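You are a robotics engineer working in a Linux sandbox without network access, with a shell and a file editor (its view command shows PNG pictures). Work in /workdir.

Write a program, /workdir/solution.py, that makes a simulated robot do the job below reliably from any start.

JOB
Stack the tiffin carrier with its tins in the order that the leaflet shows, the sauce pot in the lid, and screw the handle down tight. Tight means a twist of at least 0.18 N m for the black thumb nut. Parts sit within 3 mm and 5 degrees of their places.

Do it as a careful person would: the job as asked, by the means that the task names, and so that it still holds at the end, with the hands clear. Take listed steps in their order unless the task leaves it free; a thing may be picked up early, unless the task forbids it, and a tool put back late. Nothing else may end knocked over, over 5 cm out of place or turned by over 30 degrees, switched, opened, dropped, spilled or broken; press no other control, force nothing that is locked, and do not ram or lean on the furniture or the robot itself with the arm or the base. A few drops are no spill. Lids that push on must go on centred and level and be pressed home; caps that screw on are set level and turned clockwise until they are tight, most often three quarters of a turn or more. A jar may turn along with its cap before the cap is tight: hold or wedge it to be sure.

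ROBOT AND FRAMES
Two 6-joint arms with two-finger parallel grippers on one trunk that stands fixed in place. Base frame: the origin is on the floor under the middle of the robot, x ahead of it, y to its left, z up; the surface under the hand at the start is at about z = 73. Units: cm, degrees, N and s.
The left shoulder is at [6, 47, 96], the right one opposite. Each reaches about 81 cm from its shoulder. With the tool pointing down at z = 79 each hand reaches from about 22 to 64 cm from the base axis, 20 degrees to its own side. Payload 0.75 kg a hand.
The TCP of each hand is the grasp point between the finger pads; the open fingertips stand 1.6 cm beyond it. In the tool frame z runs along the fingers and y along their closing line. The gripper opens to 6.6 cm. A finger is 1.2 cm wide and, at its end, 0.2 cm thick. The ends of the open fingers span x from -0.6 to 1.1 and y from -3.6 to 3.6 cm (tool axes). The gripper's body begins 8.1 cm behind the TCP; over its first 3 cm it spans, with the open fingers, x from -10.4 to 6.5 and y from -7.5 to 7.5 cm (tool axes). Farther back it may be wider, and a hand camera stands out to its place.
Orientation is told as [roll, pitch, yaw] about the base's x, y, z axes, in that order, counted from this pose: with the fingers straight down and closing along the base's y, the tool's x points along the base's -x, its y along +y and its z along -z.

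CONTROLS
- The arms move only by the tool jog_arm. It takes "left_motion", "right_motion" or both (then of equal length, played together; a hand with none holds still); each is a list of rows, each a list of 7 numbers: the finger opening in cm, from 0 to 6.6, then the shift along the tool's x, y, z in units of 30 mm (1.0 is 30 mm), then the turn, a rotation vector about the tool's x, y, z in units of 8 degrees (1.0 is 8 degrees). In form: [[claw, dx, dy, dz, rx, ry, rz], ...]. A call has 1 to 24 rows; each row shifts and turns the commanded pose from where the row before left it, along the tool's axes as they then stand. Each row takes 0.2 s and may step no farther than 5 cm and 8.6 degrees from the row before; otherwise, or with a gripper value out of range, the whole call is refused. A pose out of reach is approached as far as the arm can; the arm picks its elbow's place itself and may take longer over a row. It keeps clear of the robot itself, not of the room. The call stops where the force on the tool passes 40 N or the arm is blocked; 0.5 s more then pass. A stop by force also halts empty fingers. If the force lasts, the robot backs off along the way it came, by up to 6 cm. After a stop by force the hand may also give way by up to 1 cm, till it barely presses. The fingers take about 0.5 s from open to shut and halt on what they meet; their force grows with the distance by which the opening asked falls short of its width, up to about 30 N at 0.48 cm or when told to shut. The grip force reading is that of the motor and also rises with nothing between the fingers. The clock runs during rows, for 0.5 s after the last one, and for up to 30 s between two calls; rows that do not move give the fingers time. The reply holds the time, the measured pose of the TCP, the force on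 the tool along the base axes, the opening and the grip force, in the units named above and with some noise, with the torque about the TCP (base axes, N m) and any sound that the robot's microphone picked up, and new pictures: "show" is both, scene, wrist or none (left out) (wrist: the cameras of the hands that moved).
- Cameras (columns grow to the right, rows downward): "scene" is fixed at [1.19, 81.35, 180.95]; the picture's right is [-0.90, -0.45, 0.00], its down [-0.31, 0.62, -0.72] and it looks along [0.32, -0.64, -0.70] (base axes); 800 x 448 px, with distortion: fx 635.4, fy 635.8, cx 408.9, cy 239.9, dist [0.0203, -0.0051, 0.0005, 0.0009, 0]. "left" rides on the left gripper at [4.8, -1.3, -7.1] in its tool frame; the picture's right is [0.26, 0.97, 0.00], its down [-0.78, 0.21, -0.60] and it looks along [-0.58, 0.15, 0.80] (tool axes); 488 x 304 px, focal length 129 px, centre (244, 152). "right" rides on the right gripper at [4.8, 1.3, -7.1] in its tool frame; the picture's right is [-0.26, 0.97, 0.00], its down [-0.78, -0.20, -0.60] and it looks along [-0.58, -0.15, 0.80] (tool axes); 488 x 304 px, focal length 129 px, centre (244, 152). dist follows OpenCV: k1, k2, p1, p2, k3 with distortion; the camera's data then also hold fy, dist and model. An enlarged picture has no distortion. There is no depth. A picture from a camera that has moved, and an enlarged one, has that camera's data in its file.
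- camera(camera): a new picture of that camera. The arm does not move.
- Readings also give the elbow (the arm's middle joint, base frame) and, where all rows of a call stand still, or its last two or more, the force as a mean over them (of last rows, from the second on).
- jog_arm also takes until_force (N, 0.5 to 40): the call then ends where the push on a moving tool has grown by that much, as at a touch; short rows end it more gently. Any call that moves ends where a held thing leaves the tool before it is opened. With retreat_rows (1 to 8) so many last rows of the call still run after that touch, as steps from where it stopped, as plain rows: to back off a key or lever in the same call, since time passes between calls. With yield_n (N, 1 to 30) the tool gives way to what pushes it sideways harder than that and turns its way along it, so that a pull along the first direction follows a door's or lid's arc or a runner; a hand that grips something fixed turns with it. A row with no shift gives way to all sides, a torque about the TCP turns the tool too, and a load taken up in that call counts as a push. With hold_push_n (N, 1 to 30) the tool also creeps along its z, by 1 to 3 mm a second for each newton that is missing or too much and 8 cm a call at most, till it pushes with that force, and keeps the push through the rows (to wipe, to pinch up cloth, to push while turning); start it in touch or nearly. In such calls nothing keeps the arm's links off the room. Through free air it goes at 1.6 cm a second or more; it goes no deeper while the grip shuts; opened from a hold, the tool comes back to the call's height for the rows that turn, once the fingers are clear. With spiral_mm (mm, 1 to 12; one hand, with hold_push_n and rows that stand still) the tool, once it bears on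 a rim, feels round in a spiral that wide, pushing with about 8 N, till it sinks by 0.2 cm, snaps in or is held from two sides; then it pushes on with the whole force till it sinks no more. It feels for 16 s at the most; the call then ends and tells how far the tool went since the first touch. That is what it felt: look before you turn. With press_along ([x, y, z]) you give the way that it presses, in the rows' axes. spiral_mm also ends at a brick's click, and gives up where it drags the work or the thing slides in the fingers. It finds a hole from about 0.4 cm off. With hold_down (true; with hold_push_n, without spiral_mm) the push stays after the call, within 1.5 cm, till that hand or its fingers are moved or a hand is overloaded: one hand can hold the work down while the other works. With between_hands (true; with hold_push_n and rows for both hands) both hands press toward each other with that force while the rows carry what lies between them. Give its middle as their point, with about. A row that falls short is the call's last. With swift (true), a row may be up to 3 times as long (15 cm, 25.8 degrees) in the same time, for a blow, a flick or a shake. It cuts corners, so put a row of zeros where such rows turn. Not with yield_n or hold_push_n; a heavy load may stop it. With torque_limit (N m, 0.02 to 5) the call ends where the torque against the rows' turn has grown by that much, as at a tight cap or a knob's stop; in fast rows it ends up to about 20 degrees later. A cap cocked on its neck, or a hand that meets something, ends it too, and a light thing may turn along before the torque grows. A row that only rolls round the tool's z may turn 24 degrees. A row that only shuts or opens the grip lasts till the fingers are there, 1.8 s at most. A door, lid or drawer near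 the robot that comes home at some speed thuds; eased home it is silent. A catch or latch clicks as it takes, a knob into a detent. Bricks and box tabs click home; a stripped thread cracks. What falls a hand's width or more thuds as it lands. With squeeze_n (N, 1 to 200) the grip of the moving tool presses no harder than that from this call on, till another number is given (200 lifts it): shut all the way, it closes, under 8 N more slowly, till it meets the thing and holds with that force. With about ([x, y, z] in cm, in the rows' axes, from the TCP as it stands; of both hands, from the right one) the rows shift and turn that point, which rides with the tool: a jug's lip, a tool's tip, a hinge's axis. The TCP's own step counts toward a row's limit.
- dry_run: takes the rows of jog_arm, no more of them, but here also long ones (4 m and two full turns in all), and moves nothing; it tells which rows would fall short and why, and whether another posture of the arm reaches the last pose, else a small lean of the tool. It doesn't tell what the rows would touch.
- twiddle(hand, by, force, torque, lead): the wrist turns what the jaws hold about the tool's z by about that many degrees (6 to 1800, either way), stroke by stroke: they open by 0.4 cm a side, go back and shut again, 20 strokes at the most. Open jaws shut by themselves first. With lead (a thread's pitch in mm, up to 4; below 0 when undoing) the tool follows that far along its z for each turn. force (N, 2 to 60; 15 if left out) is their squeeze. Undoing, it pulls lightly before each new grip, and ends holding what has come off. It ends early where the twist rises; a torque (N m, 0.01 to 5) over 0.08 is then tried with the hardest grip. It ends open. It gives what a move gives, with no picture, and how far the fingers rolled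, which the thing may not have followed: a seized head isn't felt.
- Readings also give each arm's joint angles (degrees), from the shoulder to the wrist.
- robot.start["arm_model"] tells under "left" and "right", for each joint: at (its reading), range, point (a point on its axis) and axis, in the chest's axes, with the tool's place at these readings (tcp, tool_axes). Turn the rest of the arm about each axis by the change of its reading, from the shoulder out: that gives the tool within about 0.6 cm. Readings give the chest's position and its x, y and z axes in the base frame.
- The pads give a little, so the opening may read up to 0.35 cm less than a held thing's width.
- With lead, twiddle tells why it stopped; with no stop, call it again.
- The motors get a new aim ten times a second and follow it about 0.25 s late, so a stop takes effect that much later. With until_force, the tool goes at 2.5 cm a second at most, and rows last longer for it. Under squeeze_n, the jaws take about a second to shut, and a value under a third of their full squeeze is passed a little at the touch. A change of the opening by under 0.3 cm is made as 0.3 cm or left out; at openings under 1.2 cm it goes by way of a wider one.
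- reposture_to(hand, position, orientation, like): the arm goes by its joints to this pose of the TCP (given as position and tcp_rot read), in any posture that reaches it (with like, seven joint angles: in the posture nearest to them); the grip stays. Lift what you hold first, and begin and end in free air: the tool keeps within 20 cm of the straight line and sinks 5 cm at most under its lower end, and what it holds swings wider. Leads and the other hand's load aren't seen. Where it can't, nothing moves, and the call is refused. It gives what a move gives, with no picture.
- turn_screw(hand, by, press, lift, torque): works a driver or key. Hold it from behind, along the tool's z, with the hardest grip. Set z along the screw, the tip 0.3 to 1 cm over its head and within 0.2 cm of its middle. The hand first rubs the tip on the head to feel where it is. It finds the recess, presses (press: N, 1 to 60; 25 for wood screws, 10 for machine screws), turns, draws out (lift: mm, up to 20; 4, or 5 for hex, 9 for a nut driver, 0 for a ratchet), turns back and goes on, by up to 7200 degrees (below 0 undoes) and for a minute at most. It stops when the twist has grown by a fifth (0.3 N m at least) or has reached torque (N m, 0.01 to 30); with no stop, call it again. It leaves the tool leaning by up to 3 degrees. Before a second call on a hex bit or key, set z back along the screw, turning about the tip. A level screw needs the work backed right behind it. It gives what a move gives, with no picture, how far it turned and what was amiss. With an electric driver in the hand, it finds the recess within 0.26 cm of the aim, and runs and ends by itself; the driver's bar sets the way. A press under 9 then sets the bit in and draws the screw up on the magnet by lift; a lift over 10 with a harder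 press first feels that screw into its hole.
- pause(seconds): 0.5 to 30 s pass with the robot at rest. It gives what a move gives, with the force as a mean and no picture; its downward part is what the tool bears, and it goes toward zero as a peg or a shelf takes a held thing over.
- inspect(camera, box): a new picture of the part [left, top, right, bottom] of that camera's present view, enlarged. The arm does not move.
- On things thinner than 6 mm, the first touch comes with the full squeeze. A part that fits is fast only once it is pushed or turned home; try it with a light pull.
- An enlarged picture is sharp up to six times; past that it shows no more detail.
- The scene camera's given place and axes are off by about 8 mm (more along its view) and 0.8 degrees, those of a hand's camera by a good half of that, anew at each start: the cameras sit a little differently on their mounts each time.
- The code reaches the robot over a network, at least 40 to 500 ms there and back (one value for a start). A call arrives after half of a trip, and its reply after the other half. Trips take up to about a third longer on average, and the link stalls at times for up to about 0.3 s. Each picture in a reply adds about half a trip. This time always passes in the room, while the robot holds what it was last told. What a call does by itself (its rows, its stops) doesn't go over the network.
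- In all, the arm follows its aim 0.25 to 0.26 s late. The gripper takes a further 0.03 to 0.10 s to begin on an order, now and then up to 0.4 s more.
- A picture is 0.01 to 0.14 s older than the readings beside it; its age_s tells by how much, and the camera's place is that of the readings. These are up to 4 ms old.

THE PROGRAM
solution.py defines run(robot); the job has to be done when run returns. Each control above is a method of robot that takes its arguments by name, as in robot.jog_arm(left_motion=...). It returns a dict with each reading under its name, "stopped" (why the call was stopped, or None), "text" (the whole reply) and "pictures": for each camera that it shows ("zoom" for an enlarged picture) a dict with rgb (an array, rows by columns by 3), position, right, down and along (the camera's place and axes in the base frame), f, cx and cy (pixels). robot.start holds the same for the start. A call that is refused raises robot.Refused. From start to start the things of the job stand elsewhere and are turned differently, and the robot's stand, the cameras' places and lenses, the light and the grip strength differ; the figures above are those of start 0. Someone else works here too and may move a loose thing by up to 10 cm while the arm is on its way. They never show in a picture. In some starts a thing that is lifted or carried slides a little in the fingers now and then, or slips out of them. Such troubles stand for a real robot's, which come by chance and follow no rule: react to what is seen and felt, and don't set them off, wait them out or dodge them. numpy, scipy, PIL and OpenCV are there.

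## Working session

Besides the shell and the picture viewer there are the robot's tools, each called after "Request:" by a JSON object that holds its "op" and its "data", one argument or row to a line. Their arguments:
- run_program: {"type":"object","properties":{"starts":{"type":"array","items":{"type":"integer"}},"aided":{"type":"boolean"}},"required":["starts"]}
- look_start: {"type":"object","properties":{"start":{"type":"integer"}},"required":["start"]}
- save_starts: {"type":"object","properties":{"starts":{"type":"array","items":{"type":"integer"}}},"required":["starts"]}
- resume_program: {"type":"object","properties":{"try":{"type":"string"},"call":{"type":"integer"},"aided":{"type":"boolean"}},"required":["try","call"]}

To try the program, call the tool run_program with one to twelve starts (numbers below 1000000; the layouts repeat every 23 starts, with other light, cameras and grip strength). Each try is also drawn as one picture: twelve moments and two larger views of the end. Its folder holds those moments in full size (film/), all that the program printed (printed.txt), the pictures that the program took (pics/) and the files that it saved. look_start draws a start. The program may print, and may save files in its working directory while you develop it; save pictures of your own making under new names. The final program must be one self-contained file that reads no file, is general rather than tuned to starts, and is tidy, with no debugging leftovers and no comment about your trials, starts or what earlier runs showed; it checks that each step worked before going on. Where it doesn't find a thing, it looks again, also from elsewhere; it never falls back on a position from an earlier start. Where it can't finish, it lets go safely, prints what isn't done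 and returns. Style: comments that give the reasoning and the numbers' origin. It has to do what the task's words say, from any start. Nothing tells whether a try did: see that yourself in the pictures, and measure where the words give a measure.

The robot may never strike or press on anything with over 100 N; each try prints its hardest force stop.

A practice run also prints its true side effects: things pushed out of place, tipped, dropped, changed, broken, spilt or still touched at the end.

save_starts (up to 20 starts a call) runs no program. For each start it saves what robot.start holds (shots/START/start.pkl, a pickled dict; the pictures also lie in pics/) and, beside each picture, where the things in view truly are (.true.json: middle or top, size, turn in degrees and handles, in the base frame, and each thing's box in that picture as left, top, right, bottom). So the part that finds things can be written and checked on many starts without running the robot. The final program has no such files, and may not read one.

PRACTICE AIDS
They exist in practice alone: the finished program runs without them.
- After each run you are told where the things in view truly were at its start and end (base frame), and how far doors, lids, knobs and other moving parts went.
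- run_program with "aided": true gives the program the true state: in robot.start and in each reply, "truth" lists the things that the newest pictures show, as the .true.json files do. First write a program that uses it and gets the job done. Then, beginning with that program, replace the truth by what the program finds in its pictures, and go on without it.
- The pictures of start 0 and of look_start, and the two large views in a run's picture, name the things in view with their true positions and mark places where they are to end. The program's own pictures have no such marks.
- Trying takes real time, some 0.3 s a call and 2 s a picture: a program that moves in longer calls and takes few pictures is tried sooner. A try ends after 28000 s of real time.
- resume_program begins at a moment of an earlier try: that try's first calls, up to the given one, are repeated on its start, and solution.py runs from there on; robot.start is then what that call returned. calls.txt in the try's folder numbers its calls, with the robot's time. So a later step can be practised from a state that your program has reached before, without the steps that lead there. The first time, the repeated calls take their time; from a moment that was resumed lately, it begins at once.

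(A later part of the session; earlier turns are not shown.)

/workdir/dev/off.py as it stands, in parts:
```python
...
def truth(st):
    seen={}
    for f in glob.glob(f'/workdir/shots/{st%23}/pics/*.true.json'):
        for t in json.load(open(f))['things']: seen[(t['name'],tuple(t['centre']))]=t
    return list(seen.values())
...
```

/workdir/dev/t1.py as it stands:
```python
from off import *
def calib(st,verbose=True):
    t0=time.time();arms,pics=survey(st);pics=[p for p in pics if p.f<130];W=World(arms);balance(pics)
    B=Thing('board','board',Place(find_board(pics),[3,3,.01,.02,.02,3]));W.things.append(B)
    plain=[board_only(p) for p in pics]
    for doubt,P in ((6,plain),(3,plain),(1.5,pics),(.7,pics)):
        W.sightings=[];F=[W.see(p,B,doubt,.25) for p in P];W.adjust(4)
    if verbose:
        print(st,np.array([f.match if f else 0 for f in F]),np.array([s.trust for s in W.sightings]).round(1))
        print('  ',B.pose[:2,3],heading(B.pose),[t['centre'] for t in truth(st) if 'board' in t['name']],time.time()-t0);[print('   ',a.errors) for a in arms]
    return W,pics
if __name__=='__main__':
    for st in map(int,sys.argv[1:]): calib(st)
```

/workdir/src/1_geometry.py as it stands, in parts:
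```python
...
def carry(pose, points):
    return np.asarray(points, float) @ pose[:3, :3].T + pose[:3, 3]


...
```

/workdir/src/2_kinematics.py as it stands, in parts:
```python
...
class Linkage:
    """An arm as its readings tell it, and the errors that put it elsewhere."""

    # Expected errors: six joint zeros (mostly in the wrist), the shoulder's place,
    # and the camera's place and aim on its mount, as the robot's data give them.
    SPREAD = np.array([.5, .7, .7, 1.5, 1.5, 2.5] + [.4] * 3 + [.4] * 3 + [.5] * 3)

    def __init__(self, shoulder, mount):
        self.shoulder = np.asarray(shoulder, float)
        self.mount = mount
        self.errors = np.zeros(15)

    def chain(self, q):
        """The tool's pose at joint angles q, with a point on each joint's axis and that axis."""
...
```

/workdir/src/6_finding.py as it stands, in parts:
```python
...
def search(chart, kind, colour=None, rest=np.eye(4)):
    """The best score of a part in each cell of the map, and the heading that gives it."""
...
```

```bash
cd /workdir/dev; sed -i 's/np.array(\[.5, .7, .7, 1.5, 1.5, 2.5\]/np.array([.6, .6, .6, 2., 1.5, 2.3]/' ../src/2_kinematics.py; cat > t2.py <<'E'
from t1 import *
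KINDS=[('tin',c) for c in TIN_COLOURS]+[('lid',None),('frame',None),('pot',None),('handle',None),('nut',None)]
for st in map(int,sys.argv[1:]):
    W,pics=calib(st,False);t0=time.time();chart=Map(pics);T=truth(st);B=W.things[0].pose;bt=[t for t in T if 'board' in t['name']][0]['centre']
    G=carry(inv(B),np.c_[np.indices(MAP_SIZE).reshape(2,-1).T*CELL+CORNER,np.zeros(np.prod(MAP_SIZE))]).reshape(*MAP_SIZE,3)
    on=(np.abs(G[...,0])<56)&(np.abs(G[...,1])<20.5);line=''
    for kind,col in KINDS:
        S,H=search(chart,kind,col);S=np.where(on,S,-9)
        tt=[t for t in T if t['name'].endswith(kind) and (not col or col in t['name'])];line+=f' | {col or kind}'
        for k in range(len(tt)+1):
            i=np.unravel_index(S.argmax(),S.shape);p=CORNER+CELL*np.array(i);d=[(np.hypot(*(p-t['centre'][:2])),t) for t in T];d,t=min(d,key=lambda a:a[0])
            line+=' %.2f'%S[i]+('' if t in tt and d<1.3 and (kind in('pot','nut') or abs((H[i]-t['yaw']+90)%180-90)<5) else '(%s%.0f)'%(t['name'].split()[0][:3]+t['name'].split()[-1][:1],d))
            S[max(i[0]-12,0):i[0]+12,max(i[1]-12,0):i[1]+12]=-9
    print(st,line,'%.0fs'%(time.time()-t0))
E
python t2.py 1 3 5 7 8 9 10 12 13 17 19 21
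```

```text
1  | green 1.48 0.84(carl1) | red 1.42 0.73(yelt0) | white 1.52 1.05(carh11) | yellow 1.58 0.63(whit0) | lid 1.61 0.80(carl3) | frame 1.19 1.00(whit1) | pot 1.55 0.79(whit3) | handle 1.28 0.95(yelt12) | nut 1.65 1.24 0.73(carh2) 7s
3  | green 1.48 0.72(yelt0) | red 1.44 0.62(yelt0) | white 1.45 1.07(carh7) | yellow 1.25 0.60(gret0) | lid 1.55 0.81(carl3) | frame 1.28 0.86(whit2) | pot 1.34 0.84(whit12) | handle 1.16 0.85(blan18) | nut 1.57 1.49 0.87(whit7) 7s
5  | green 1.45 0.85(carl1) | red 1.45 0.67(yelt1) | white 1.51 1.08(carl13) | yellow 1.49 0.74(gret5) | lid 1.62 0.77(carl3) | frame 1.33 0.98(whit1) | pot 1.54 0.81(carf3) | handle 1.29 1.02(gret20) | nut 1.70 1.62 0.79(carh4) 7s
7  | green 1.47 0.79(carl0) | red 1.23 0.69(yelt0) | white 1.57 1.07(carh8) | yellow 1.60 0.84(gret6) | lid 1.63 0.78(carl3) | frame 1.38 1.06(whit1) | pot 1.55 0.83(carf4) | handle 1.17 1.00(yelt6) | nut 1.69 1.66 0.68(carh4) 7s
8  | green 1.45 0.77(carl0) | red 1.44 0.67(whit0) | white 1.64 1.08(carh9) | yellow 1.43 0.67(whit0) | lid 1.60 0.76(carl3) | frame 1.27 0.94(whit1) | pot 1.53 0.81(carl27) | handle 1.27 0.99(gret6) | nut 1.72 1.03 0.83(carh3) 7s
9  | green 1.37 0.88(carl1) | red 1.41 0.69(yelt0) | white 1.40 1.09(whit13) | yellow 1.32 0.63(gret0) | lid 1.59 0.79(carl3) | frame 1.15 0.79(whit1) | pot 1.55 0.86(whit8) | handle 1.05 0.97(orap12) | nut 1.71 1.58 0.76(whit5) 6s
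10  | green 1.31 0.83(carl1) | red 1.45 0.67(yelt0) | white 1.50 1.08(orap15) | yellow 1.33 0.64(gret1) | lid 1.53 0.79(carl3) | frame 1.31 0.87(whit1) | pot 1.53 0.81(carf2) | handle 1.24(carh1) 0.82(gret14) | nut 1.59 1.20 0.87(redt6) 7s
12  | green 1.38 0.92(carl1) | red 1.41 0.70(yelt1) | white 1.49 1.10(carh10) | yellow 1.33 0.63(gret0) | lid 1.65 0.73(carl3) | frame 1.25 0.93(whit2) | pot 1.45 0.84(whit3) | handle 0.83(carh1) 0.79(redt12) | nut 1.51 1.30 0.80(carh3) 7s
13  | green 1.46 0.67(yelt0) | red 1.38 0.67(yelt0) | white 1.47 1.09(blan6) | yellow 1.41 0.59(redt0) | lid 1.50 0.79(carl3) | frame 1.22 0.97(whit1) | pot 1.38 0.81(whit3) | handle 1.19 1.11(yelt8) | nut 1.61 1.56 0.68(redt6) 7s
17  | green 1.42 0.74(carl0) | red 1.36 0.64(whit0) | white 1.62 1.07(carl16) | yellow 1.33 0.72(gret6) | lid 1.58 0.74(carl3) | frame 1.41 1.02(whit1) | pot 1.50 0.85(carf4) | handle 1.31 1.01(carh11) | nut 1.56 0.99 0.88(carh3) 7s
19  | green 1.45 0.94(carl1) | red 1.41 0.64(whit1) | white 1.59 1.08(carh10) | yellow 1.36 0.64(whit1) | lid 1.59 0.78(carl4) | frame 1.39 1.02(whit1) | pot 1.52 0.79(carf4) | handle 1.22 1.02(gret16) | nut 1.74 1.66 0.67(redt6) 7s
21  | green 1.48 0.80(carl0) | red 1.46 0.64(gret0) | white 1.51 1.10(whit10) | yellow 1.35 0.65(gret0) | lid 1.58 0.74(carl3) | frame 1.34 0.83(whit1) | pot 1.41 0.83(carf3) | handle 1.31 1.02(gret10) | nut 1.56 1.46 0.62(redt6) 7s
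```

```bash
cd /workdir; ls; wc -l src/* dev/*; cat src/1_geometry.py src/2_kinematics.py src/3_shapes.py
```

```text
dev
pics
runs
shots
solution.py
src
start0
   101 src/1_geometry.py
    81 src/2_kinematics.py
   138 src/3_shapes.py
   110 src/4_pictures.py
   117 src/5_world.py
   143 src/6_finding.py
    16 dev/bl.py
    14 dev/cal.py
   668 dev/cal7.pkl
    65 dev/dims.py
    34 dev/em.py
    28 dev/fing.py
    18 dev/fr.py
   125 dev/kin.py
    16 dev/mont.py
    32 dev/off.py
    23 dev/ortho.py
    13 dev/t1.py
    14 dev/t2.py
   180 dev/vis.py
  1936 total
"""Stacks the tiffin carrier as the leaflet shows and screws its handle down."""
import copy
import functools
import itertools

import cv2
import numpy as np
from scipy import fft
from scipy.optimize import linear_sum_assignment
from scipy.spatial.transform import Rotation


class Trouble(Exception):
    """A step did not work; the text says which."""


# ---------------------------------------------------------------------------
# Geometry. Poses are 4 x 4 matrices; units are cm and degrees throughout.
# ---------------------------------------------------------------------------

RAD = np.pi / 180
UP = np.array([0., 0., 1.])


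def shift(x=0., y=0., z=0.):
    pose = np.eye(4)
    pose[:3, 3] = x, y, z
    return pose


def _turn(degrees, i, j):
    pose = np.eye(4)
    pose[i, i] = pose[j, j] = np.cos(degrees * RAD)
    pose[j, i] = np.sin(degrees * RAD)
    pose[i, j] = -pose[j, i]
    return pose


def turn_x(degrees):
    return _turn(degrees, 1, 2)


def turn_y(degrees):
    return _turn(degrees, 2, 0)


def turn_z(degrees):
    return _turn(degrees, 0, 1)


def inv(pose):
    out = np.eye(4)
    out[:3, :3] = pose[:3, :3].T
    out[:3, 3] = -out[:3, :3] @ pose[:3, 3]
    return out


def carry(pose, points):
    return np.asarray(points, float) @ pose[:3, :3].T + pose[:3, 3]


def from_vector(v):
    """The pose of six numbers: a shift and a rotation vector."""
    pose = shift(*v[:3])
    pose[:3, :3] = cv2.Rodrigues(np.asarray(v[3:], float) * RAD)[0]
    return pose


def to_vector(pose):
    return np.r_[pose[:3, 3], Rotation.from_matrix(pose[:3, :3]).as_rotvec() / RAD]


def twists(pose, points, axes):
    """How `pose` moves, in its own axes, per degree about each axis through each point."""
    linear = np.cross(axes, pose[:3, 3] - points) * RAD
    return np.c_[linear @ pose[:3, :3], axes @ pose[:3, :3]].T


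def frame_twists(pose, frame):
    """How `pose` moves, in its own axes, per shift and turn in the axes of `frame`."""
    slides = np.r_[pose[:3, :3].T @ frame[:3, :3], np.zeros((3, 3))]
    return np.c_[slides, twists(pose, frame[:3, 3], frame[:3, :3].T)]


def heading(pose):
    return np.arctan2(pose[1, 0], pose[0, 0]) / RAD


def tilt(pose):
    return np.arccos(np.clip(pose[2, 2], -1, 1)) / RAD


def upright(pose):
    return shift(*pose[:3, 3]) @ turn_z(heading(pose))


def apart(a, b):
    """The distance between two poses as seen from above."""
    return np.linalg.norm(a[:2, 3] - b[:2, 3])


# ---------------------------------------------------------------------------
# The arms' kinematics
# ---------------------------------------------------------------------------

DOWN = np.diag([-1., 1., -1., 1.])      # the tool's axes at roll = pitch = yaw = 0
FLANGE = turn_y(-90) @ DOWN
# Link lengths from the robot's arm_model: the elbow lies 30 above and 6 ahead
# of the shoulder, the wrist 30 beyond the elbow, the TCP 20 beyond the wrist.
UPPER, CRANK, FOREARM, HAND = 30., 6., 30., 20.
# The joints' ranges less a margin. The elbow and the wrist also stay 14
# degrees from straight, where a small step of the tool is a large one of a joint.
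JOINT_LOW = np.array([-120., -95., 25., -165., 14., -168.])
JOINT_HIGH = np.array([120., 66., 170., 165., 120., 168.])


class Linkage:
    """An arm as its readings tell it, and the errors that put it elsewhere."""

    # Expected errors: six joint zeros (mostly in the wrist), the shoulder's place,
    # and the camera's place and aim on its mount, as the robot's data give them.
    SPREAD = np.array([.6, .6, .6, 2., 1.5, 2.3] + [.4] * 3 + [.4] * 3 + [.5] * 3)

    def __init__(self, shoulder, mount):
        self.shoulder = np.asarray(shoulder, float)
        self.mount = mount
        self.errors = np.zeros(15)

    def chain(self, q):
        """The tool's pose at joint angles q, with a point on each joint's axis and that axis."""
        waist = shift(*self.shoulder) @ turn_z(q[0]) @ turn_y(q[1])
        elbow = waist @ shift(CRANK, 0, UPPER) @ turn_y(q[2] - 90)
        wrist = elbow @ shift(FOREARM) @ turn_x(q[3]) @ turn_y(q[4])
        tool = wrist @ turn_x(q[5]) @ shift(HAND) @ FLANGE
        points = np.array([f[:3, 3] for f in (waist, waist, elbow, wrist, wrist, wrist)])
        axes = np.array([UP, waist[:3, 1], elbow[:3, 1], elbow[:3, 0], wrist[:3, 1], wrist[:3, 0]])
        return tool, points, axes

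    def forward(self, q):
        return self.chain(q)[0]

    def joints(self, tool):
        """Joint angles for a tool pose, elbow up; beyond reach, those of the straight arm."""
        flange = tool[:3, :3] @ FLANGE[:3, :3].T
        wrist = tool[:3, 3] - HAND * flange[:, 0] - self.shoulder
        upper, crank = np.hypot(UPPER, CRANK), np.arctan2(CRANK, UPPER)
        span = np.clip(np.linalg.norm(wrist), 2., upper + FOREARM - 1e-6)
        rise = np.arctan2(wrist[2], np.hypot(wrist[0], wrist[1]))
        rise += np.arccos((upper ** 2 + span ** 2 - FOREARM ** 2) / (2 * upper * span))
        bend = np.arccos((span ** 2 - upper ** 2 - FOREARM ** 2) / (2 * upper * FOREARM))
        q = np.array([np.arctan2(wrist[1], wrist[0]), np.pi / 2 - rise - crank, bend + crank]) / RAD
        m = (turn_z(q[0]) @ turn_y(q[1] + q[2] - 90))[:3, :3].T @ flange
        return np.r_[q, np.arctan2(m[1, 0], -m[2, 0]) / RAD, np.arccos(np.clip(m[0, 0], -1, 1)) / RAD,
                     np.arctan2(m[0, 1], m[0, 2]) / RAD]

    def slack(self, tool):
        """Degrees between a tool pose and the nearest joint limit; below 0 it is out of reach."""
        q = self.joints(tool)
        return min((q - JOINT_LOW).min(), (JOINT_HIGH - q).min())

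    def true(self, read):
        """Where the tool really is when it reads so."""
        q = self.joints(read)
        return shift(*self.errors[6:9]) @ self.forward(q + self.errors[:6]) @ inv(self.forward(q)) @ read

    def as_read(self, true):
        """What the tool reads when it really is there."""
        read = true
        for _ in range(3):
            read = read @ inv(self.true(read)) @ true
        return read

    def lens(self):
        """The camera's real pose in the tool's frame."""
        return self.mount @ from_vector(self.errors[9:])

    def error_twists(self, pose, read):
        """How something at `pose` that rides on the tool moves with the first nine errors."""
        _, points, axes = self.chain(self.joints(read) + self.errors[:6])
        return np.c_[twists(pose, points, axes), frame_twists(pose, np.eye(4))[:, :3]]


# ---------------------------------------------------------------------------
# The parts' shapes. Sizes were measured in close-up pictures. Each part's
# origin is the middle of its underside, and x runs through its ears.
# ---------------------------------------------------------------------------

def _between(start, step, low, high):
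    """Where the lines start + t * step enter and leave the span from low to high."""
    step = np.where(np.abs(step) < 1e-9, 1e-9, step)
    a, b = (low - start) / step, (high - start) / step
    return np.minimum(a, b), np.maximum(a, b)


def _within(start, step, radius):
    """Where the lines start + t * step enter and leave a cylinder round the z axis."""
    a = (step[:, :2] ** 2).sum(1) + 1e-12
    b = (start[:, :2] * step[:, :2]).sum(1)
    square = b * b - a * ((start[:, :2] ** 2).sum(1) - radius ** 2)
    root = np.sqrt(np.maximum(square, 0))
    return np.where(square > 0, (-b - root) / a, 9.), np.where(square > 0, (-b + root) / a, -9.)


class Cylinder:
    """Upright, perhaps bored. `edges` names what shows: top, bottom, sides, hole, underside's hole."""

    def __init__(self, radius, low, high, x=0., bore=0., edges="tbsh"):
        self.radius, self.low, self.high, self.bore, self.edges = radius, low, high, bore, edges
        self.foot = np.array([x, 0., 0.])

    def lines(self, eye, step):
        """Points on the edges, about `step` apart, and the edges' directions there."""
        for key, radius, z in (("t", self.radius, self.high), ("b", self.radius, self.low),
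                               ("h", self.bore, self.high), ("u", self.bore, self.low)):
            if key in self.edges and radius:
                a = np.linspace(0, 2 * np.pi, int(6 + 2 * np.pi * radius / step), endpoint=False)
                yield (self.foot + np.c_[radius * np.cos(a), radius * np.sin(a), np.full_like(a, z)],
                       np.c_[-np.sin(a), np.cos(a), 0 * a])
        x, y, _ = eye - self.foot
        if "s" in self.edges and np.hypot(x, y) > self.radius:
            z = np.linspace(self.low, self.high, int(4 + (self.high - self.low) / step))[1:-1]
            for side in (1, -1):
                a = np.arctan2(y, x) + side * np.arccos(self.radius / np.hypot(x, y))
                yield (self.foot + self.radius * np.array([np.cos(a), np.sin(a), 0]) + np.outer(z, UP),
                       np.tile(UP, (len(z), 1)))

    def hides(self, points, eye, grow):
        start, step = points - self.foot, eye - points
        enter, leave = _between(start[:, 2], step[:, 2], self.low - grow, self.high + grow)
        a, b = _within(start, step, self.radius + grow)
        enter, leave = np.maximum(np.maximum(enter, a), 0), np.minimum(np.minimum(leave, b), 1)
        a, b = _within(start, step, self.bore - grow) if self.bore > max(grow, 0) else (9., -9.)
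        return (enter < leave) & ((enter < a) | (leave > b))

    def distance(self, points):
        r = np.linalg.norm(points[:, :2] - self.foot[:2], axis=1)
        side = np.maximum(r - self.radius, self.bore - r if self.bore else -9.)
        end = np.maximum(self.low - points[:, 2], points[:, 2] - self.high)
        return np.hypot(np.maximum(side, 0), np.maximum(end, 0))


class Block:
    """A box given by its spans in the frame `pose`. `edges` names the axes whose edges show."""

    def __init__(self, x, y, z, pose=np.eye(4), edges="xyz"):
        spans = np.array([x, y, z], float)
        self.pose = pose @ shift(*spans.mean(1))
        self.half, self.edges = np.abs(spans[:, 1] - spans[:, 0]) / 2, edges

    def lines(self, eye, step):
        for axis, a, b in itertools.product(range(3), (1, -1), (1, -1)):
            if "xyz"[axis] in self.edges:
                t = np.linspace(-1, 1, int(4 + 2 * self.half[axis] / step))[1:-1]
                points = np.roll(np.c_[t, np.full_like(t, a), np.full_like(t, b)], axis, 1) * self.half
                yield carry(self.pose, points), np.tile(self.pose[:3, axis], (len(t), 1))

    def hides(self, points, eye, grow):
        start = carry(inv(self.pose), points)
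        enter, leave = _between(start, carry(inv(self.pose), eye) - start, -self.half - grow, self.half + grow)
        return np.maximum(enter.max(1), 0) < np.minimum(leave.min(1), 1)

    def distance(self, points):
        return np.linalg.norm(np.maximum(np.abs(carry(inv(self.pose), points)) - self.half, 0), axis=1)


def outline(solids, eye, step, within=None):
    """The edge points of a shape that show from `eye`, with their directions."""
    found = [(p, d, np.full(len(p), i)) for i, solid in enumerate(solids) for p, d in solid.lines(eye, step)]
    points, directions, owner = (np.concatenate(column) for column in zip(*found))
    if within:
        keep = within(points)
        points, directions, owner = points[keep], directions[keep], owner[keep]
    keep = np.ones(len(points), bool)
    for i, solid in enumerate(solids):
        # Shrunk by 0.1 mm, a solid doesn't hide its own edges; where two solids meet there is no edge.
        keep &= ~solid.hides(points, eye, -.012) & ((owner == i) | (solid.distance(points) > .02))
    return points[keep], directions[keep]


BOARD_TOP = 73.8        # the table at 73, and 0.8 of board
TABLE_TOP = 73.
ROD_X, ROD_TOP = 7.4, 18.5
RODS = np.array([[ROD_X, 0, 0], [-ROD_X, 0, 0]])
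TIN_RADIUS, TIN_HEIGHT = 5.49, 3.6


def ears(low, high, root, edges="x"):
    return [solid for s in (1, -1) for solid in (
        Cylinder(1.095, low, high, x=s * ROD_X, bore=.368),
        Block((s * root, s * 6.8), (-.695, .695), (low, high), edges=edges))]


def handle_leg(s):
    foot = shift(s * 4.62, 0, .2) @ turn_y(-s * 23.6)
    return Block((-.2, .2), (-.69, .69), (0, 4.37), pose=foot, edges="z")


SHAPES = {
    "board": [Block((-44, 44), (-17, 17), (0, .8), edges="xy")],
    "frame": [Cylinder(5.6, .4, .8, edges="t"), Block((-8.5, 8.5), (-1.1, 1.1), (.4, .8), edges="xy")]
             + [Cylinder(.3, .7, ROD_TOP, x=x, edges="ts") for x in RODS[:, 0]],
    "tin": [Cylinder(TIN_RADIUS, .2, TIN_HEIGHT, bore=5.2, edges="tbs"), Cylinder(5.25, 0, 2., edges="")]
           + ears(2.28, 3.3, 5.4),
    "lid": [Cylinder(5.59, .12, .42), Cylinder(2.6, .3, 1.6, bore=2.27, edges="tsh")] + ears(.13, .9, 5.42, "xy"),
    "pot": [Cylinder(2.2, 0, 2.6, edges="bs"), Cylinder(2.23, 2.09, 2.6, edges="tb"), Cylinder(2.13, 1, 2.7, edges="t")],
    "handle": [Block((-3.1, 3.1), (-.82, .82), (3.85, 5.)), handle_leg(1), handle_leg(-1)] + ears(0, .41, 4.65),
    "nut": [Cylinder(1.3, .6, 2., bore=.32), Cylinder(.78, 0, .7, edges="bs")],
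}

# A finger, as two convex pieces in the tool's frame with y counted from its pad:
# the tip's size is in the robot's data, the rest was measured in the hand's pictures.
FINGER = [np.array([[x, y, z] for x, thick, z in piece for y in (0, thick)]) for piece in (
    [(1.1, .25, 1.6), (-.6, .25, 1.6), (1.9, 1.7, -3.5), (-3., 1.7, -6.)],
    [(1.8, 2., -3.), (2.9, 2.2, -3.8), (3.3, 2.2, -5.), (3.1, 2.2, -8.1), (-3., 2.2, -8.1), (-3., 2.2, -6.)])]


def fingers(gap):
    return [(piece + [0, gap / 2, 0]) * [1, side, 1] for piece in FINGER for side in (1, -1)]
```

```bash
cd /workdir; cat src/4_pictures.py src/5_world.py
```

```text
# ---------------------------------------------------------------------------
# Pictures, and fitting a shape to the edges in one
# ---------------------------------------------------------------------------

def camera_pose(data):
    u, _, v = np.linalg.svd(np.c_[data["right"], data["down"], data["along"]])
    pose = shift(*data["position"])
    pose[:3, :3] = u @ v
    return pose


class Picture:
    """A picture from a hand's camera, whole or enlarged."""

    def __init__(self, data, arm, gap):
        self.rgb, self.arm, self.f = data["rgb"], arm, data["f"]
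        self.centre = np.array([data["cx"], data["cy"]]) - .5
        self.read = camera_pose(data) @ inv(arm.mount)
        # The root evens out the grain between dark and bright parts.
        self.smooth = cv2.GaussianBlur(16 * np.sqrt(self.rgb.astype(np.float32) + 8), (0, 0), .8)
        self.free = self._beside_fingers(gap)

    def _beside_fingers(self, gap):
        mask = np.zeros(self.rgb.shape[:2], np.uint8)
        for piece in fingers(gap):
            corners = self.pixels(carry(inv(self.arm.lens()), piece))
            cv2.fillConvexPoly(mask, cv2.convexHull(corners.astype(np.int32)), 1)
        # A margin of 2.5 degrees covers what isn't known of the camera's mount.
        free = cv2.distanceTransform(1 - mask, cv2.DIST_L2, 3) > 2.5 * RAD * self.f
        free[:3] = free[-3:] = free[:, :3] = free[:, -3:] = False
        return free

    def camera(self):
        return self.arm.true(self.read) @ self.arm.lens()

    def pixels(self, points):
        """The pixels of points given in the camera's frame."""
        return self.centre + self.f * points[:, :2] / np.maximum(points[:, 2:], .1)

    def shows(self, points):
        height, width = self.free.shape
        u, v = np.clip(self.pixels(points), 0, [width - 1, height - 1]).astype(int).T
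        return (points[:, 2] > 1) & self.free[v, u]

    def project(self, pose, points, directions):
        """Edge points in the camera's frame, their pixels and the edges' normals in the picture."""
        points = carry(pose, points)
        pixels = self.pixels(points)
        along = self.pixels(points + .01 * directions @ pose[:3, :3].T) - pixels
        along /= np.linalg.norm(along, axis=1, keepdims=True) + 1e-12
        return points, pixels, np.c_[-along[:, 1], along[:, 0]]

    def nearest_edges(self, pixels, normals, reach):
        """How far along each normal an edge lies, preferring strong and near ones, and a weight for it."""
        steps = np.arange(-reach - 2, reach + 2.1, .5)
        profile = 0
        for aside in (-1.2, 0, 1.2):
            line = (pixels + aside * normals[:, ::-1] * [1, -1])[:, None] + steps[:, None] * normals[:, None]
            profile += cv2.remap(self.smooth, line.astype(np.float32), None, cv2.INTER_LINEAR,
                                 borderMode=cv2.BORDER_REPLICATE) / 3
        slope = np.linalg.norm(profile[:, 2:] - profile[:, :-2], axis=2)
        before, here, after, steps = slope[:, :-2], slope[:, 1:-1], slope[:, 2:], steps[2:-2]
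        peak = (here >= before) & (here > after) & (here > 2.5)     # the grain gives slopes up to about 2
        best = (peak * here / (here + 12) * np.exp(-.5 * (steps / (.6 * reach)) ** 2)).argmax(1)
        before, here, after, peak = (a[np.arange(len(best)), best] for a in (before, here, after, peak))
        offset = steps[best] + .25 * (before - after) / np.minimum(before - 2 * here + after, -1e-6)
        return np.where(peak, offset, reach), peak * here / (here + 10)

    def fit(self, solids, pose, spread, reach, hidden=None):
        """Moves a shape, at `pose` in the camera's frame, onto the edges within `reach` pixels of it."""
        eye = inv(pose)[:3, 3]
        nearest = min(solid.distance(eye[None])[0] for solid in solids)
        points, directions = outline(solids, eye, max(2.5 * nearest / self.f, .03),
                                     lambda p: self.shows(carry(pose, p)))
        if hidden and len(points):
            keep = ~hidden(points)
            points, directions = points[keep], directions[keep]
        # One point to three pixels, so that a far edge counts for no more than it shows.
        keep = np.unique(self.pixels(carry(pose, points)) // 3, axis=0, return_index=True)[1]
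        points, directions = points[keep], directions[keep]
        if len(points) < 12:
            return None
        moved, prior = np.zeros(6), np.diag(1 / np.square(spread))
        for limit in np.geomspace(max(reach, 2), 2, 4 + int(3 * np.log2(max(reach, 2) / 2))):
            pose = pose @ from_vector(step) if moved.any() else pose
            seen, pixels, normals = self.project(pose, points, directions)
            offsets, weights = self.nearest_edges(pixels, normals, limit)
            across = np.c_[normals, -(normals * seen[:, :2]).sum(1) / seen[:, 2]] * self.f / seen[:, 2:]
            across = across @ pose[:3, :3]
            slopes = np.c_[across, np.cross(points, across) * RAD]
            step = np.zeros(6)
            for scale in (limit / 2, limit / 3, limit / 5, limit / 5):
                # An edge is found to about half a pixel; strays count less.
                weighted = slopes.T * weights / (1 + ((offsets - slopes @ step) / scale) ** 2) / .5 ** 2
                step = np.linalg.solve(weighted @ slopes + prior, weighted @ offsets - prior @ moved)
            moved += step + 1e-12
        match = np.mean((np.abs(offsets - slopes @ step) < .8) & (weights > 0))
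        return Fit(self, pose, weighted @ slopes, weighted @ offsets, step, match, points)


class Fit:
    """What one picture tells of a shape's pose: a quadratic cost round `pose` in the camera's frame."""

    def __init__(self, picture, pose, information, pull, step, match, points):
        self.picture, self.pose, self.match, self.points = picture, pose, match, points
        self.information = information + 1e-3 * np.eye(6)
        self.best = np.linalg.solve(self.information, pull + 1e-3 * step)
        self.found = pose @ from_vector(step)


# ---------------------------------------------------------------------------
# The world: the things' poses and the arms' errors, adjusted together to all
# that the pictures have shown. The joint readings repeat to a tenth of a
# millimetre but are off by millimetres and degrees; the pictures tell by how much.
# ---------------------------------------------------------------------------

FLAT = np.array([3, 3, .02, .1, .1, 20])        # spread of a pose on the board
LOOSE = np.array([3, 3, .6, 15, 15, 20])        # over its edge, or not yet known


class Place:
    """Where a thing stands for as long as nothing moves it, or how it sits in a hand."""

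    def __init__(self, pose, spread, hand=None):
        self.pose, self.guess, self.spread, self.hand = pose, pose.copy(), np.asarray(spread, float), hand


class Thing:
    def __init__(self, name, kind, place):
        self.name, self.kind, self.place, self.solids = name, kind, place, SHAPES[kind]

    @property
    def pose(self):
        hand = self.place.hand
        return hand.tool @ self.place.pose if hand else self.place.pose


class Sighting:
    """A fit, with the weight that is left once its shared errors are allowed for."""

    def __init__(self, fit, place):
        self.fit, self.place, self.trust = fit, place, 1.
        self.arm, self.read = fit.picture.arm, fit.picture.read
        self.holder = place.hand.read if place.hand not in (None, self.arm) else None
        # The shapes hold to 0.1 mm. Blur shifts an outline by a quarter pixel, which reads as depth.
        camera = inv(fit.pose)
        ray = np.r_[camera[:3, 3] - fit.points.mean(0), 0, 0, 0]
        size = np.sqrt(fit.points.var(0).sum())
        floor = np.diag([.01] * 3 + [.05] * 3) ** 2
        floor += np.outer(ray, ray) * (ray @ ray) * (.25 / fit.picture.f / size) ** 2
        if place.hand is not self.arm:
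            # What the fifteen errors leave unexplained of a camera's pose.
            wobble = frame_twists(np.eye(4), camera) * ([.02] * 3 + [.04] * 3)
            floor += wobble @ wobble.T
        self.information = np.linalg.inv(np.linalg.inv(fit.information) + floor)

    def linearise(self):
        """The misfit, and its slopes by each arm's errors; by the place's own pose the slope is one."""
        hand, pose = self.place.hand, self.place.pose
        tool = self.arm.true(self.read)
        camera = tool @ self.arm.lens()
        if hand:
            pose = (tool if hand is self.arm else hand.true(self.holder)) @ pose
        slopes = {self.arm: -np.c_[self.arm.error_twists(pose, self.read) * (hand is not self.arm),
                                   frame_twists(pose, camera)]}
        if self.holder is not None:
            slopes[hand] = np.c_[hand.error_twists(pose, self.holder), np.zeros((6, 6))]
        return to_vector(inv(camera @ self.fit.pose) @ pose) - self.fit.best, slopes


class World:
    def __init__(self, arms):
        self.arms, self.things, self.sightings = arms, [], []

    def adjust(self, rounds=3):
        """Gauss-Newton over all errors and places; sightings that disagree with the rest lose weight."""
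        places = list(dict.fromkeys(s.place for s in self.sightings))
        index, size = {}, 0
        for item in self.arms + places:
            index[item] = np.arange(size, size + (15 if item in self.arms else 6))
            size += len(index[item])
        for turn in range(rounds):
            spread = np.concatenate([a.SPREAD for a in self.arms] + [p.spread for p in places])
            off = np.concatenate([a.errors for a in self.arms] + [to_vector(inv(p.guess) @ p.pose) for p in places])
            matrix, pull = np.diag(spread ** -2.), -off / spread ** 2
            for sighting in self.sightings:
                misfit, slopes = sighting.linearise()
                if turn:
                    sighting.trust = 1 / (1 + misfit @ sighting.information @ misfit / 15)
                columns = np.concatenate([index[sighting.place]] + [index[arm] for arm in slopes])
                slope = np.hstack([np.eye(6), *slopes.values()])
                weighted = slope.T @ sighting.information * sighting.trust
                matrix[np.ix_(columns, columns)] += weighted @ slope
                pull[columns] -= weighted @ misfit
            step = np.linalg.solve(matrix, pull)
            for arm in self.arms:
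                arm.errors += step[index[arm]]
            for place in places:
                place.pose = place.pose @ from_vector(step[index[place]])

    def fit(self, picture, thing, doubt, pose=None, spread=None):
        """Fits a thing that is within `doubt` cm of its pose (or of `pose`); other things may hide it."""
        camera = picture.camera()
        pose = thing.pose if pose is None else pose
        others = [(inv(o.pose), o.solids) for o in self.things if o is not thing and o.kind != "board"]

        def hidden(points):
            covered = np.zeros(len(points), bool)
            for frame, solids in others:
                local, eye = carry(frame @ pose, points), carry(frame, camera[:3, 3])
                for solid in solids:
                    covered |= solid.hides(local, eye, 0.)
            return covered

        if spread is None:
            spread = np.minimum(thing.place.spread + [0, 0, doubt, 2 * doubt, 2 * doubt, 0], np.repeat([1, 8], 3) * doubt)
        reach = min(doubt * picture.f / np.linalg.norm(camera[:3, 3] - pose[:3, 3]), 30)
        return picture.fit(thing.solids, inv(camera) @ pose, spread, reach, hidden)

    def see(self, picture, thing, doubt, least=.5):
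        """Keeps the thing's fit as a sighting if enough of its outline is there."""
        fit = self.fit(picture, thing, doubt)
        if fit and fit.match >= least:
            self.sightings.append(Sighting(fit, thing.place))
        return fit
```

```bash
cd /workdir; cat src/6_finding.py; cat dev/off.py dev/t1.py dev/t2.py
```

```text
# ---------------------------------------------------------------------------
# Finding things. The pictures are laid flat onto level planes; a thing is where
# its edges and its colours, each at its own height, agree with them.
# ---------------------------------------------------------------------------

CELL = .25
CORNER = np.array([10., -80.])          # the map spans what the arms can reach
MAP_SIZE = (288, 576)
BOARD_BLUE = np.array([100., 138., 175.])       # the board in neutral light, for the white balance
TIN_COLOURS = ("green", "red", "white", "yellow")


def paints(rgb):
    """How much each pixel of a white-balanced picture looks like each paint, from 0 to 1."""
    r, g, b = np.moveaxis(rgb, -1, 0)
    top = np.maximum(np.maximum(r, g), b) + 10

    def above(value, level, width):
        return np.clip((value - level) / width + .5, 0, 1)

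    bright = above(top, 105, 40)
    return {"blue": above((b - r) / top, .2, .1) * above((b - g) / top, .08, .08) * above(top, 60, 20),
            "green": above((g - np.maximum(r, b)) / top, .08, .12),
            "red": above((r - np.maximum(g, b)) / top, .25, .2) * above((b - g) / top, -.16, .12),
            "yellow": above((g - b) / top, .25, .2) * above((g - r) / top, -.33, .1) * above((r - g) / top, 0, .1),
            "white": (1 - above((top - np.minimum(np.minimum(r, g), b)) / top, .24, .14)) * bright,
            "black": 1 - bright}


def balance(pictures):
    """Gives each picture the colours it would have in neutral light, going by the blue board."""
    for arm in {p.arm for p in pictures}:
        own = np.vstack([p.rgb[p.free] for p in pictures if p.arm is arm]).astype(np.float32)
        blue = own[(own[:, 2] > 1.25 * own[:, 0]) & (own[:, 2] > 50)]
        if len(blue) < 500:
            raise Trouble("the board is not in view")
        arm.gain = (BOARD_BLUE / np.median(blue, axis=0)).astype(np.float32)


class Map:
    """Some pictures, laid flat at any height and merged, the nearer view counting more."""

    def __init__(self, pictures):
        self.pictures, self.layers = pictures, {}

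    def layer(self, z):
        if z not in self.layers:
            x, y = np.indices(MAP_SIZE).reshape(2, -1) * CELL + CORNER[:, None]
            total, sums = 1e-6, {}
            for picture in self.pictures:
                points = carry(inv(picture.camera()), np.c_[x, y, np.full_like(x, z)])
                lookup = picture.pixels(points).reshape(*MAP_SIZE, 2).astype(np.float32)
                weight = (picture.shows(points) * (30 / np.linalg.norm(points, axis=1)) ** 4).reshape(MAP_SIZE)
                flat = cv2.remap(picture.smooth, lookup, None, cv2.INTER_LINEAR)
                # Edges as complex numbers of twice their direction: both signs of a step add up, clutter cancels.
                edge = ((cv2.Sobel(flat, -1, 0, 1) + 1j * cv2.Sobel(flat, -1, 1, 0)) ** 2).sum(2) / 64
                fields = paints(cv2.remap(picture.rgb, lookup, None, cv2.INTER_LINEAR) * picture.arm.gain)
                fields["edge"] = edge / (np.abs(edge) + 5 ** 2)
                total = total + weight
                sums = {key: sums.get(key, 0) + weight * field for key, field in fields.items()}
            self.layers[z] = {key: fft.fft2((value / total).astype(np.complex64)) for key, value in sums.items()}
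        return self.layers[z]

    def match(self, marks):
        """For each cell, the weighted sum of the fields under marks (field, point, weight) set off from it."""
        total = 0
        for field, points, weights in marks:
            heights = np.round(points[:, 2] / .8) * .8 + TABLE_TOP
            for z in np.unique(heights):
                kernel = np.zeros(MAP_SIZE, np.complex64)
                cells = np.round(points[heights == z, :2] / CELL).astype(int)
                np.add.at(kernel, tuple(cells.T), weights[heights == z])
                total = total + self.layer(z)[field] * fft.fft2(kernel).conj()
        return fft.ifft2(total).real


def patch(x, y, z, inside=lambda x, y: True):
    points = np.array([[a, b, z] for a in np.arange(*x, CELL) for b in np.arange(*y, CELL) if inside(a, b)])
    return points


def ring(inner, outer, z, x=0.):
    return patch((-outer, outer), (-outer, outer), z, lambda a, b: inner <= np.hypot(a, b) <= outer) + [x, 0, 0]


def looks(kind, colour):
    """The colours by which a part is known from above: (paint, points, weight)."""
    def both_ears(z):
        return np.vstack([ring(.5, .95, z, x) for x in RODS[:, 0]])

    if kind == "tin":
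        return [(colour, both_ears(3.3), .7), (colour, ring(5.1, 5.45, 3.6), .3)]
    return {"lid": [("green", ring(0, 5.2, .4), .7), ("green", both_ears(.9), .3)],
            "frame": [("white", ring(0, 5.2, .8), .7), ("white", both_ears(.8), .3), ("white", ring(6.3, 7, .8), -.5)],
            "pot": [("white", ring(0, 1.9, 2.7), .6)],
            "handle": [("black", patch((-2.75, 2.8), (-.5, .6), 4.6), .7), ("white", both_ears(.4), .3)],
            "nut": [("black", ring(.4, 1., 1.3), 1.), ("black", ring(2., 2.6, 1.3), -1.)]}[kind]


def search(chart, kind, colour=None, rest=np.eye(4)):
    """The best score of a part in each cell of the map, and the heading that gives it."""
    rest = shift(z=BOARD_TOP - TABLE_TOP) @ rest
    points, directions = outline(SHAPES[kind], carry(inv(rest), [0, 0, 1e3]), CELL,
                                 lambda p: p[:, 2] < 6)     # the rods' tips are too small to count
    best, headings = np.full(MAP_SIZE, -9.), np.zeros(MAP_SIZE)
    for angle in [0] if kind in ("pot", "nut") else range(0, 180, 4):
        pose = turn_z(angle) @ rest
        along = directions @ pose[:3, :3].T
        marks = [("edge", carry(pose, points), -(along[:, 0] + 1j * along[:, 1]) ** 2 / len(points))]
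        marks += [(paint, carry(pose, where), np.full(len(where), weight / len(where)))
                  for paint, where, weight in cached_looks(kind, colour)]
        score = chart.match(marks)
        headings[score > best] = angle
        best = np.maximum(best, score)
    return best, headings


import functools
cached_looks = functools.lru_cache(None)(looks)


def find_board(pictures):
    chart = Map(pictures)
    blue = fft.ifft2(chart.layer(BOARD_TOP)["blue"]).real > .5
    blue = cv2.morphologyEx(blue.astype(np.uint8), cv2.MORPH_OPEN, np.ones((7, 7), np.uint8))
    if blue.sum() * CELL ** 2 < 1000:       # a third of its area
        raise Trouble("the board is not in view")
    centre, (width, length), angle = cv2.minAreaRect(np.argwhere(blue).astype(np.float32))
    return shift(*(CORNER + CELL * np.array(centre)), TABLE_TOP) @ turn_z(angle + 90 * (length > width))


def board_only(picture):
    """The picture with nothing left in it but the board's silhouette, so that no other edge can be taken for it."""
    blue = (paints(picture.rgb * picture.arm.gain)["blue"] > .5) & picture.free
    blue = cv2.morphologyEx(blue.astype(np.uint8), cv2.MORPH_OPEN, np.ones((5, 5), np.uint8))
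    plain = copy.copy(picture)
    plain.smooth = np.zeros_like(picture.smooth)
    if blue.any():
        cv2.fillConvexPoly(plain.smooth, cv2.convexHull(cv2.findNonZero(blue)), (99, 99, 99))
    plain.smooth = cv2.GaussianBlur(plain.smooth, (0, 0), 1.5)
    return plain


import glob,json,pickle,sys,time
exec(''.join(open(f).read() for f in sorted(glob.glob('/workdir/src/[1-9]*.py'))))
np.set_printoptions(precision=2,suppress=True,linewidth=200)
def loadpic(f):
    p=json.load(open(f[:-4]+'.json'));p['rgb']=cv2.imread(f)[:,:,::-1].copy();p['name']=f.split('_')[-1][:-4];return p
def readpose(r,h):
    T=shift(*r[h+'_position']);T[:3,:3]=Rotation.from_euler('xyz',r[h+'_tcp_rot'],degrees=True).as_matrix();return T@DOWN
def survey(st,run=13):
    s=pickle.load(open(f'/workdir/shots/{st}/start.pkl','rb'))
    arms={h:Linkage((6,47*g,96),inv(readpose(s,h))@camera_pose(s['pictures'][h])) for h,g in(('left',1),('right',-1))}
    out=[]
    for f in sorted(glob.glob('/workdir/runs/%03d_start%d/pics/*.png'%(run,st))):
        if '/000' in f: continue
        p=loadpic(f)
        if p['name']!='zoom': h=p['name']
        out.append(Picture(p,arms[h],6.6))
    return list(arms.values()),out
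def truth(st):
    seen={}
    for f in glob.glob(f'/workdir/shots/{st%23}/pics/*.true.json'):
        for t in json.load(open(f))['things']: seen[(t['name'],tuple(t['centre']))]=t
    return list(seen.values())
def sheet(ims,nc,path='/workdir/pics/a.png',w=None):
    if w: ims=[cv2.resize(i,(w,int(i.shape[0]*w/i.shape[1])),interpolation=cv2.INTER_AREA) for i in ims]
    H=max(i.shape[0] for i in ims);W=max(i.shape[1] for i in ims)
    o=np.zeros((H*((len(ims)+nc-1)//nc),W*nc,3),np.uint8)
    for i,a in enumerate(ims): o[i//nc*H:i//nc*H+a.shape[0],i%nc*W:i%nc*W+a.shape[1]]=a
    cv2.imwrite(path,o)
def draw(pic,u,k=2,im=None,col=(0,255,255)):
    if im is None: im=cv2.resize(pic.rgb[:,:,::-1],None,fx=k,fy=k,interpolation=cv2.INTER_CUBIC)
    for x,y in u: cv2.circle(im,(int(((x+.5)*k-.5)*8),int(((y+.5)*k-.5)*8)),6,col,-1,cv2.LINE_AA,3)
    return im
from off import *
def calib(st,verbose=True):
    t0=time.time();arms,pics=survey(st);pics=[p for p in pics if p.f<130];W=World(arms);balance(pics)
    B=Thing('board','board',Place(find_board(pics),[3,3,.01,.02,.02,3]));W.things.append(B)
    plain=[board_only(p) for p in pics]
    for doubt,P in ((6,plain),(3,plain),(1.5,pics),(.7,pics)):
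        W.sightings=[];F=[W.see(p,B,doubt,.25) for p in P];W.adjust(4)
    if verbose:
        print(st,np.array([f.match if f else 0 for f in F]),np.array([s.trust for s in W.sightings]).round(1))
        print('  ',B.pose[:2,3],heading(B.pose),[t['centre'] for t in truth(st) if 'board' in t['name']],time.time()-t0);[print('   ',a.errors) for a in arms]
    return W,pics
if __name__=='__main__':
    for st in map(int,sys.argv[1:]): calib(st)
from t1 import *
KINDS=[('tin',c) for c in TIN_COLOURS]+[('lid',None),('frame',None),('pot',None),('handle',None),('nut',None)]
for st in map(int,sys.argv[1:]):
    W,pics=calib(st,False);t0=time.time();chart=Map(pics);T=truth(st);B=W.things[0].pose;bt=[t for t in T if 'board' in t['name']][0]['centre']
    G=carry(inv(B),np.c_[np.indices(MAP_SIZE).reshape(2,-1).T*CELL+CORNER,np.zeros(np.prod(MAP_SIZE))]).reshape(*MAP_SIZE,3)
    on=(np.abs(G[...,0])<56)&(np.abs(G[...,1])<20.5);line=''
    for kind,col in KINDS:
        S,H=search(chart,kind,col);S=np.where(on,S,-9)
        tt=[t for t in T if t['name'].endswith(kind) and (not col or col in t['name'])];line+=f' | {col or kind}'
        for k in range(len(tt)+1):
            i=np.unravel_index(S.argmax(),S.shape);p=CORNER+CELL*np.array(i);d=[(np.hypot(*(p-t['centre'][:2])),t) for t in T];d,t=min(d,key=lambda a:a[0])
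            line+=' %.2f'%S[i]+('' if t in tt and d<1.3 and (kind in('pot','nut') or abs((H[i]-t['yaw']+90)%180-90)<5) else '(%s%.0f)'%(t['name'].split()[0][:3]+t['name'].split()[-1][:1],d))
            S[max(i[0]-12,0):i[0]+12,max(i[1]-12,0):i[1]+12]=-9
    print(st,line,'%.0fs'%(time.time()-t0))
```

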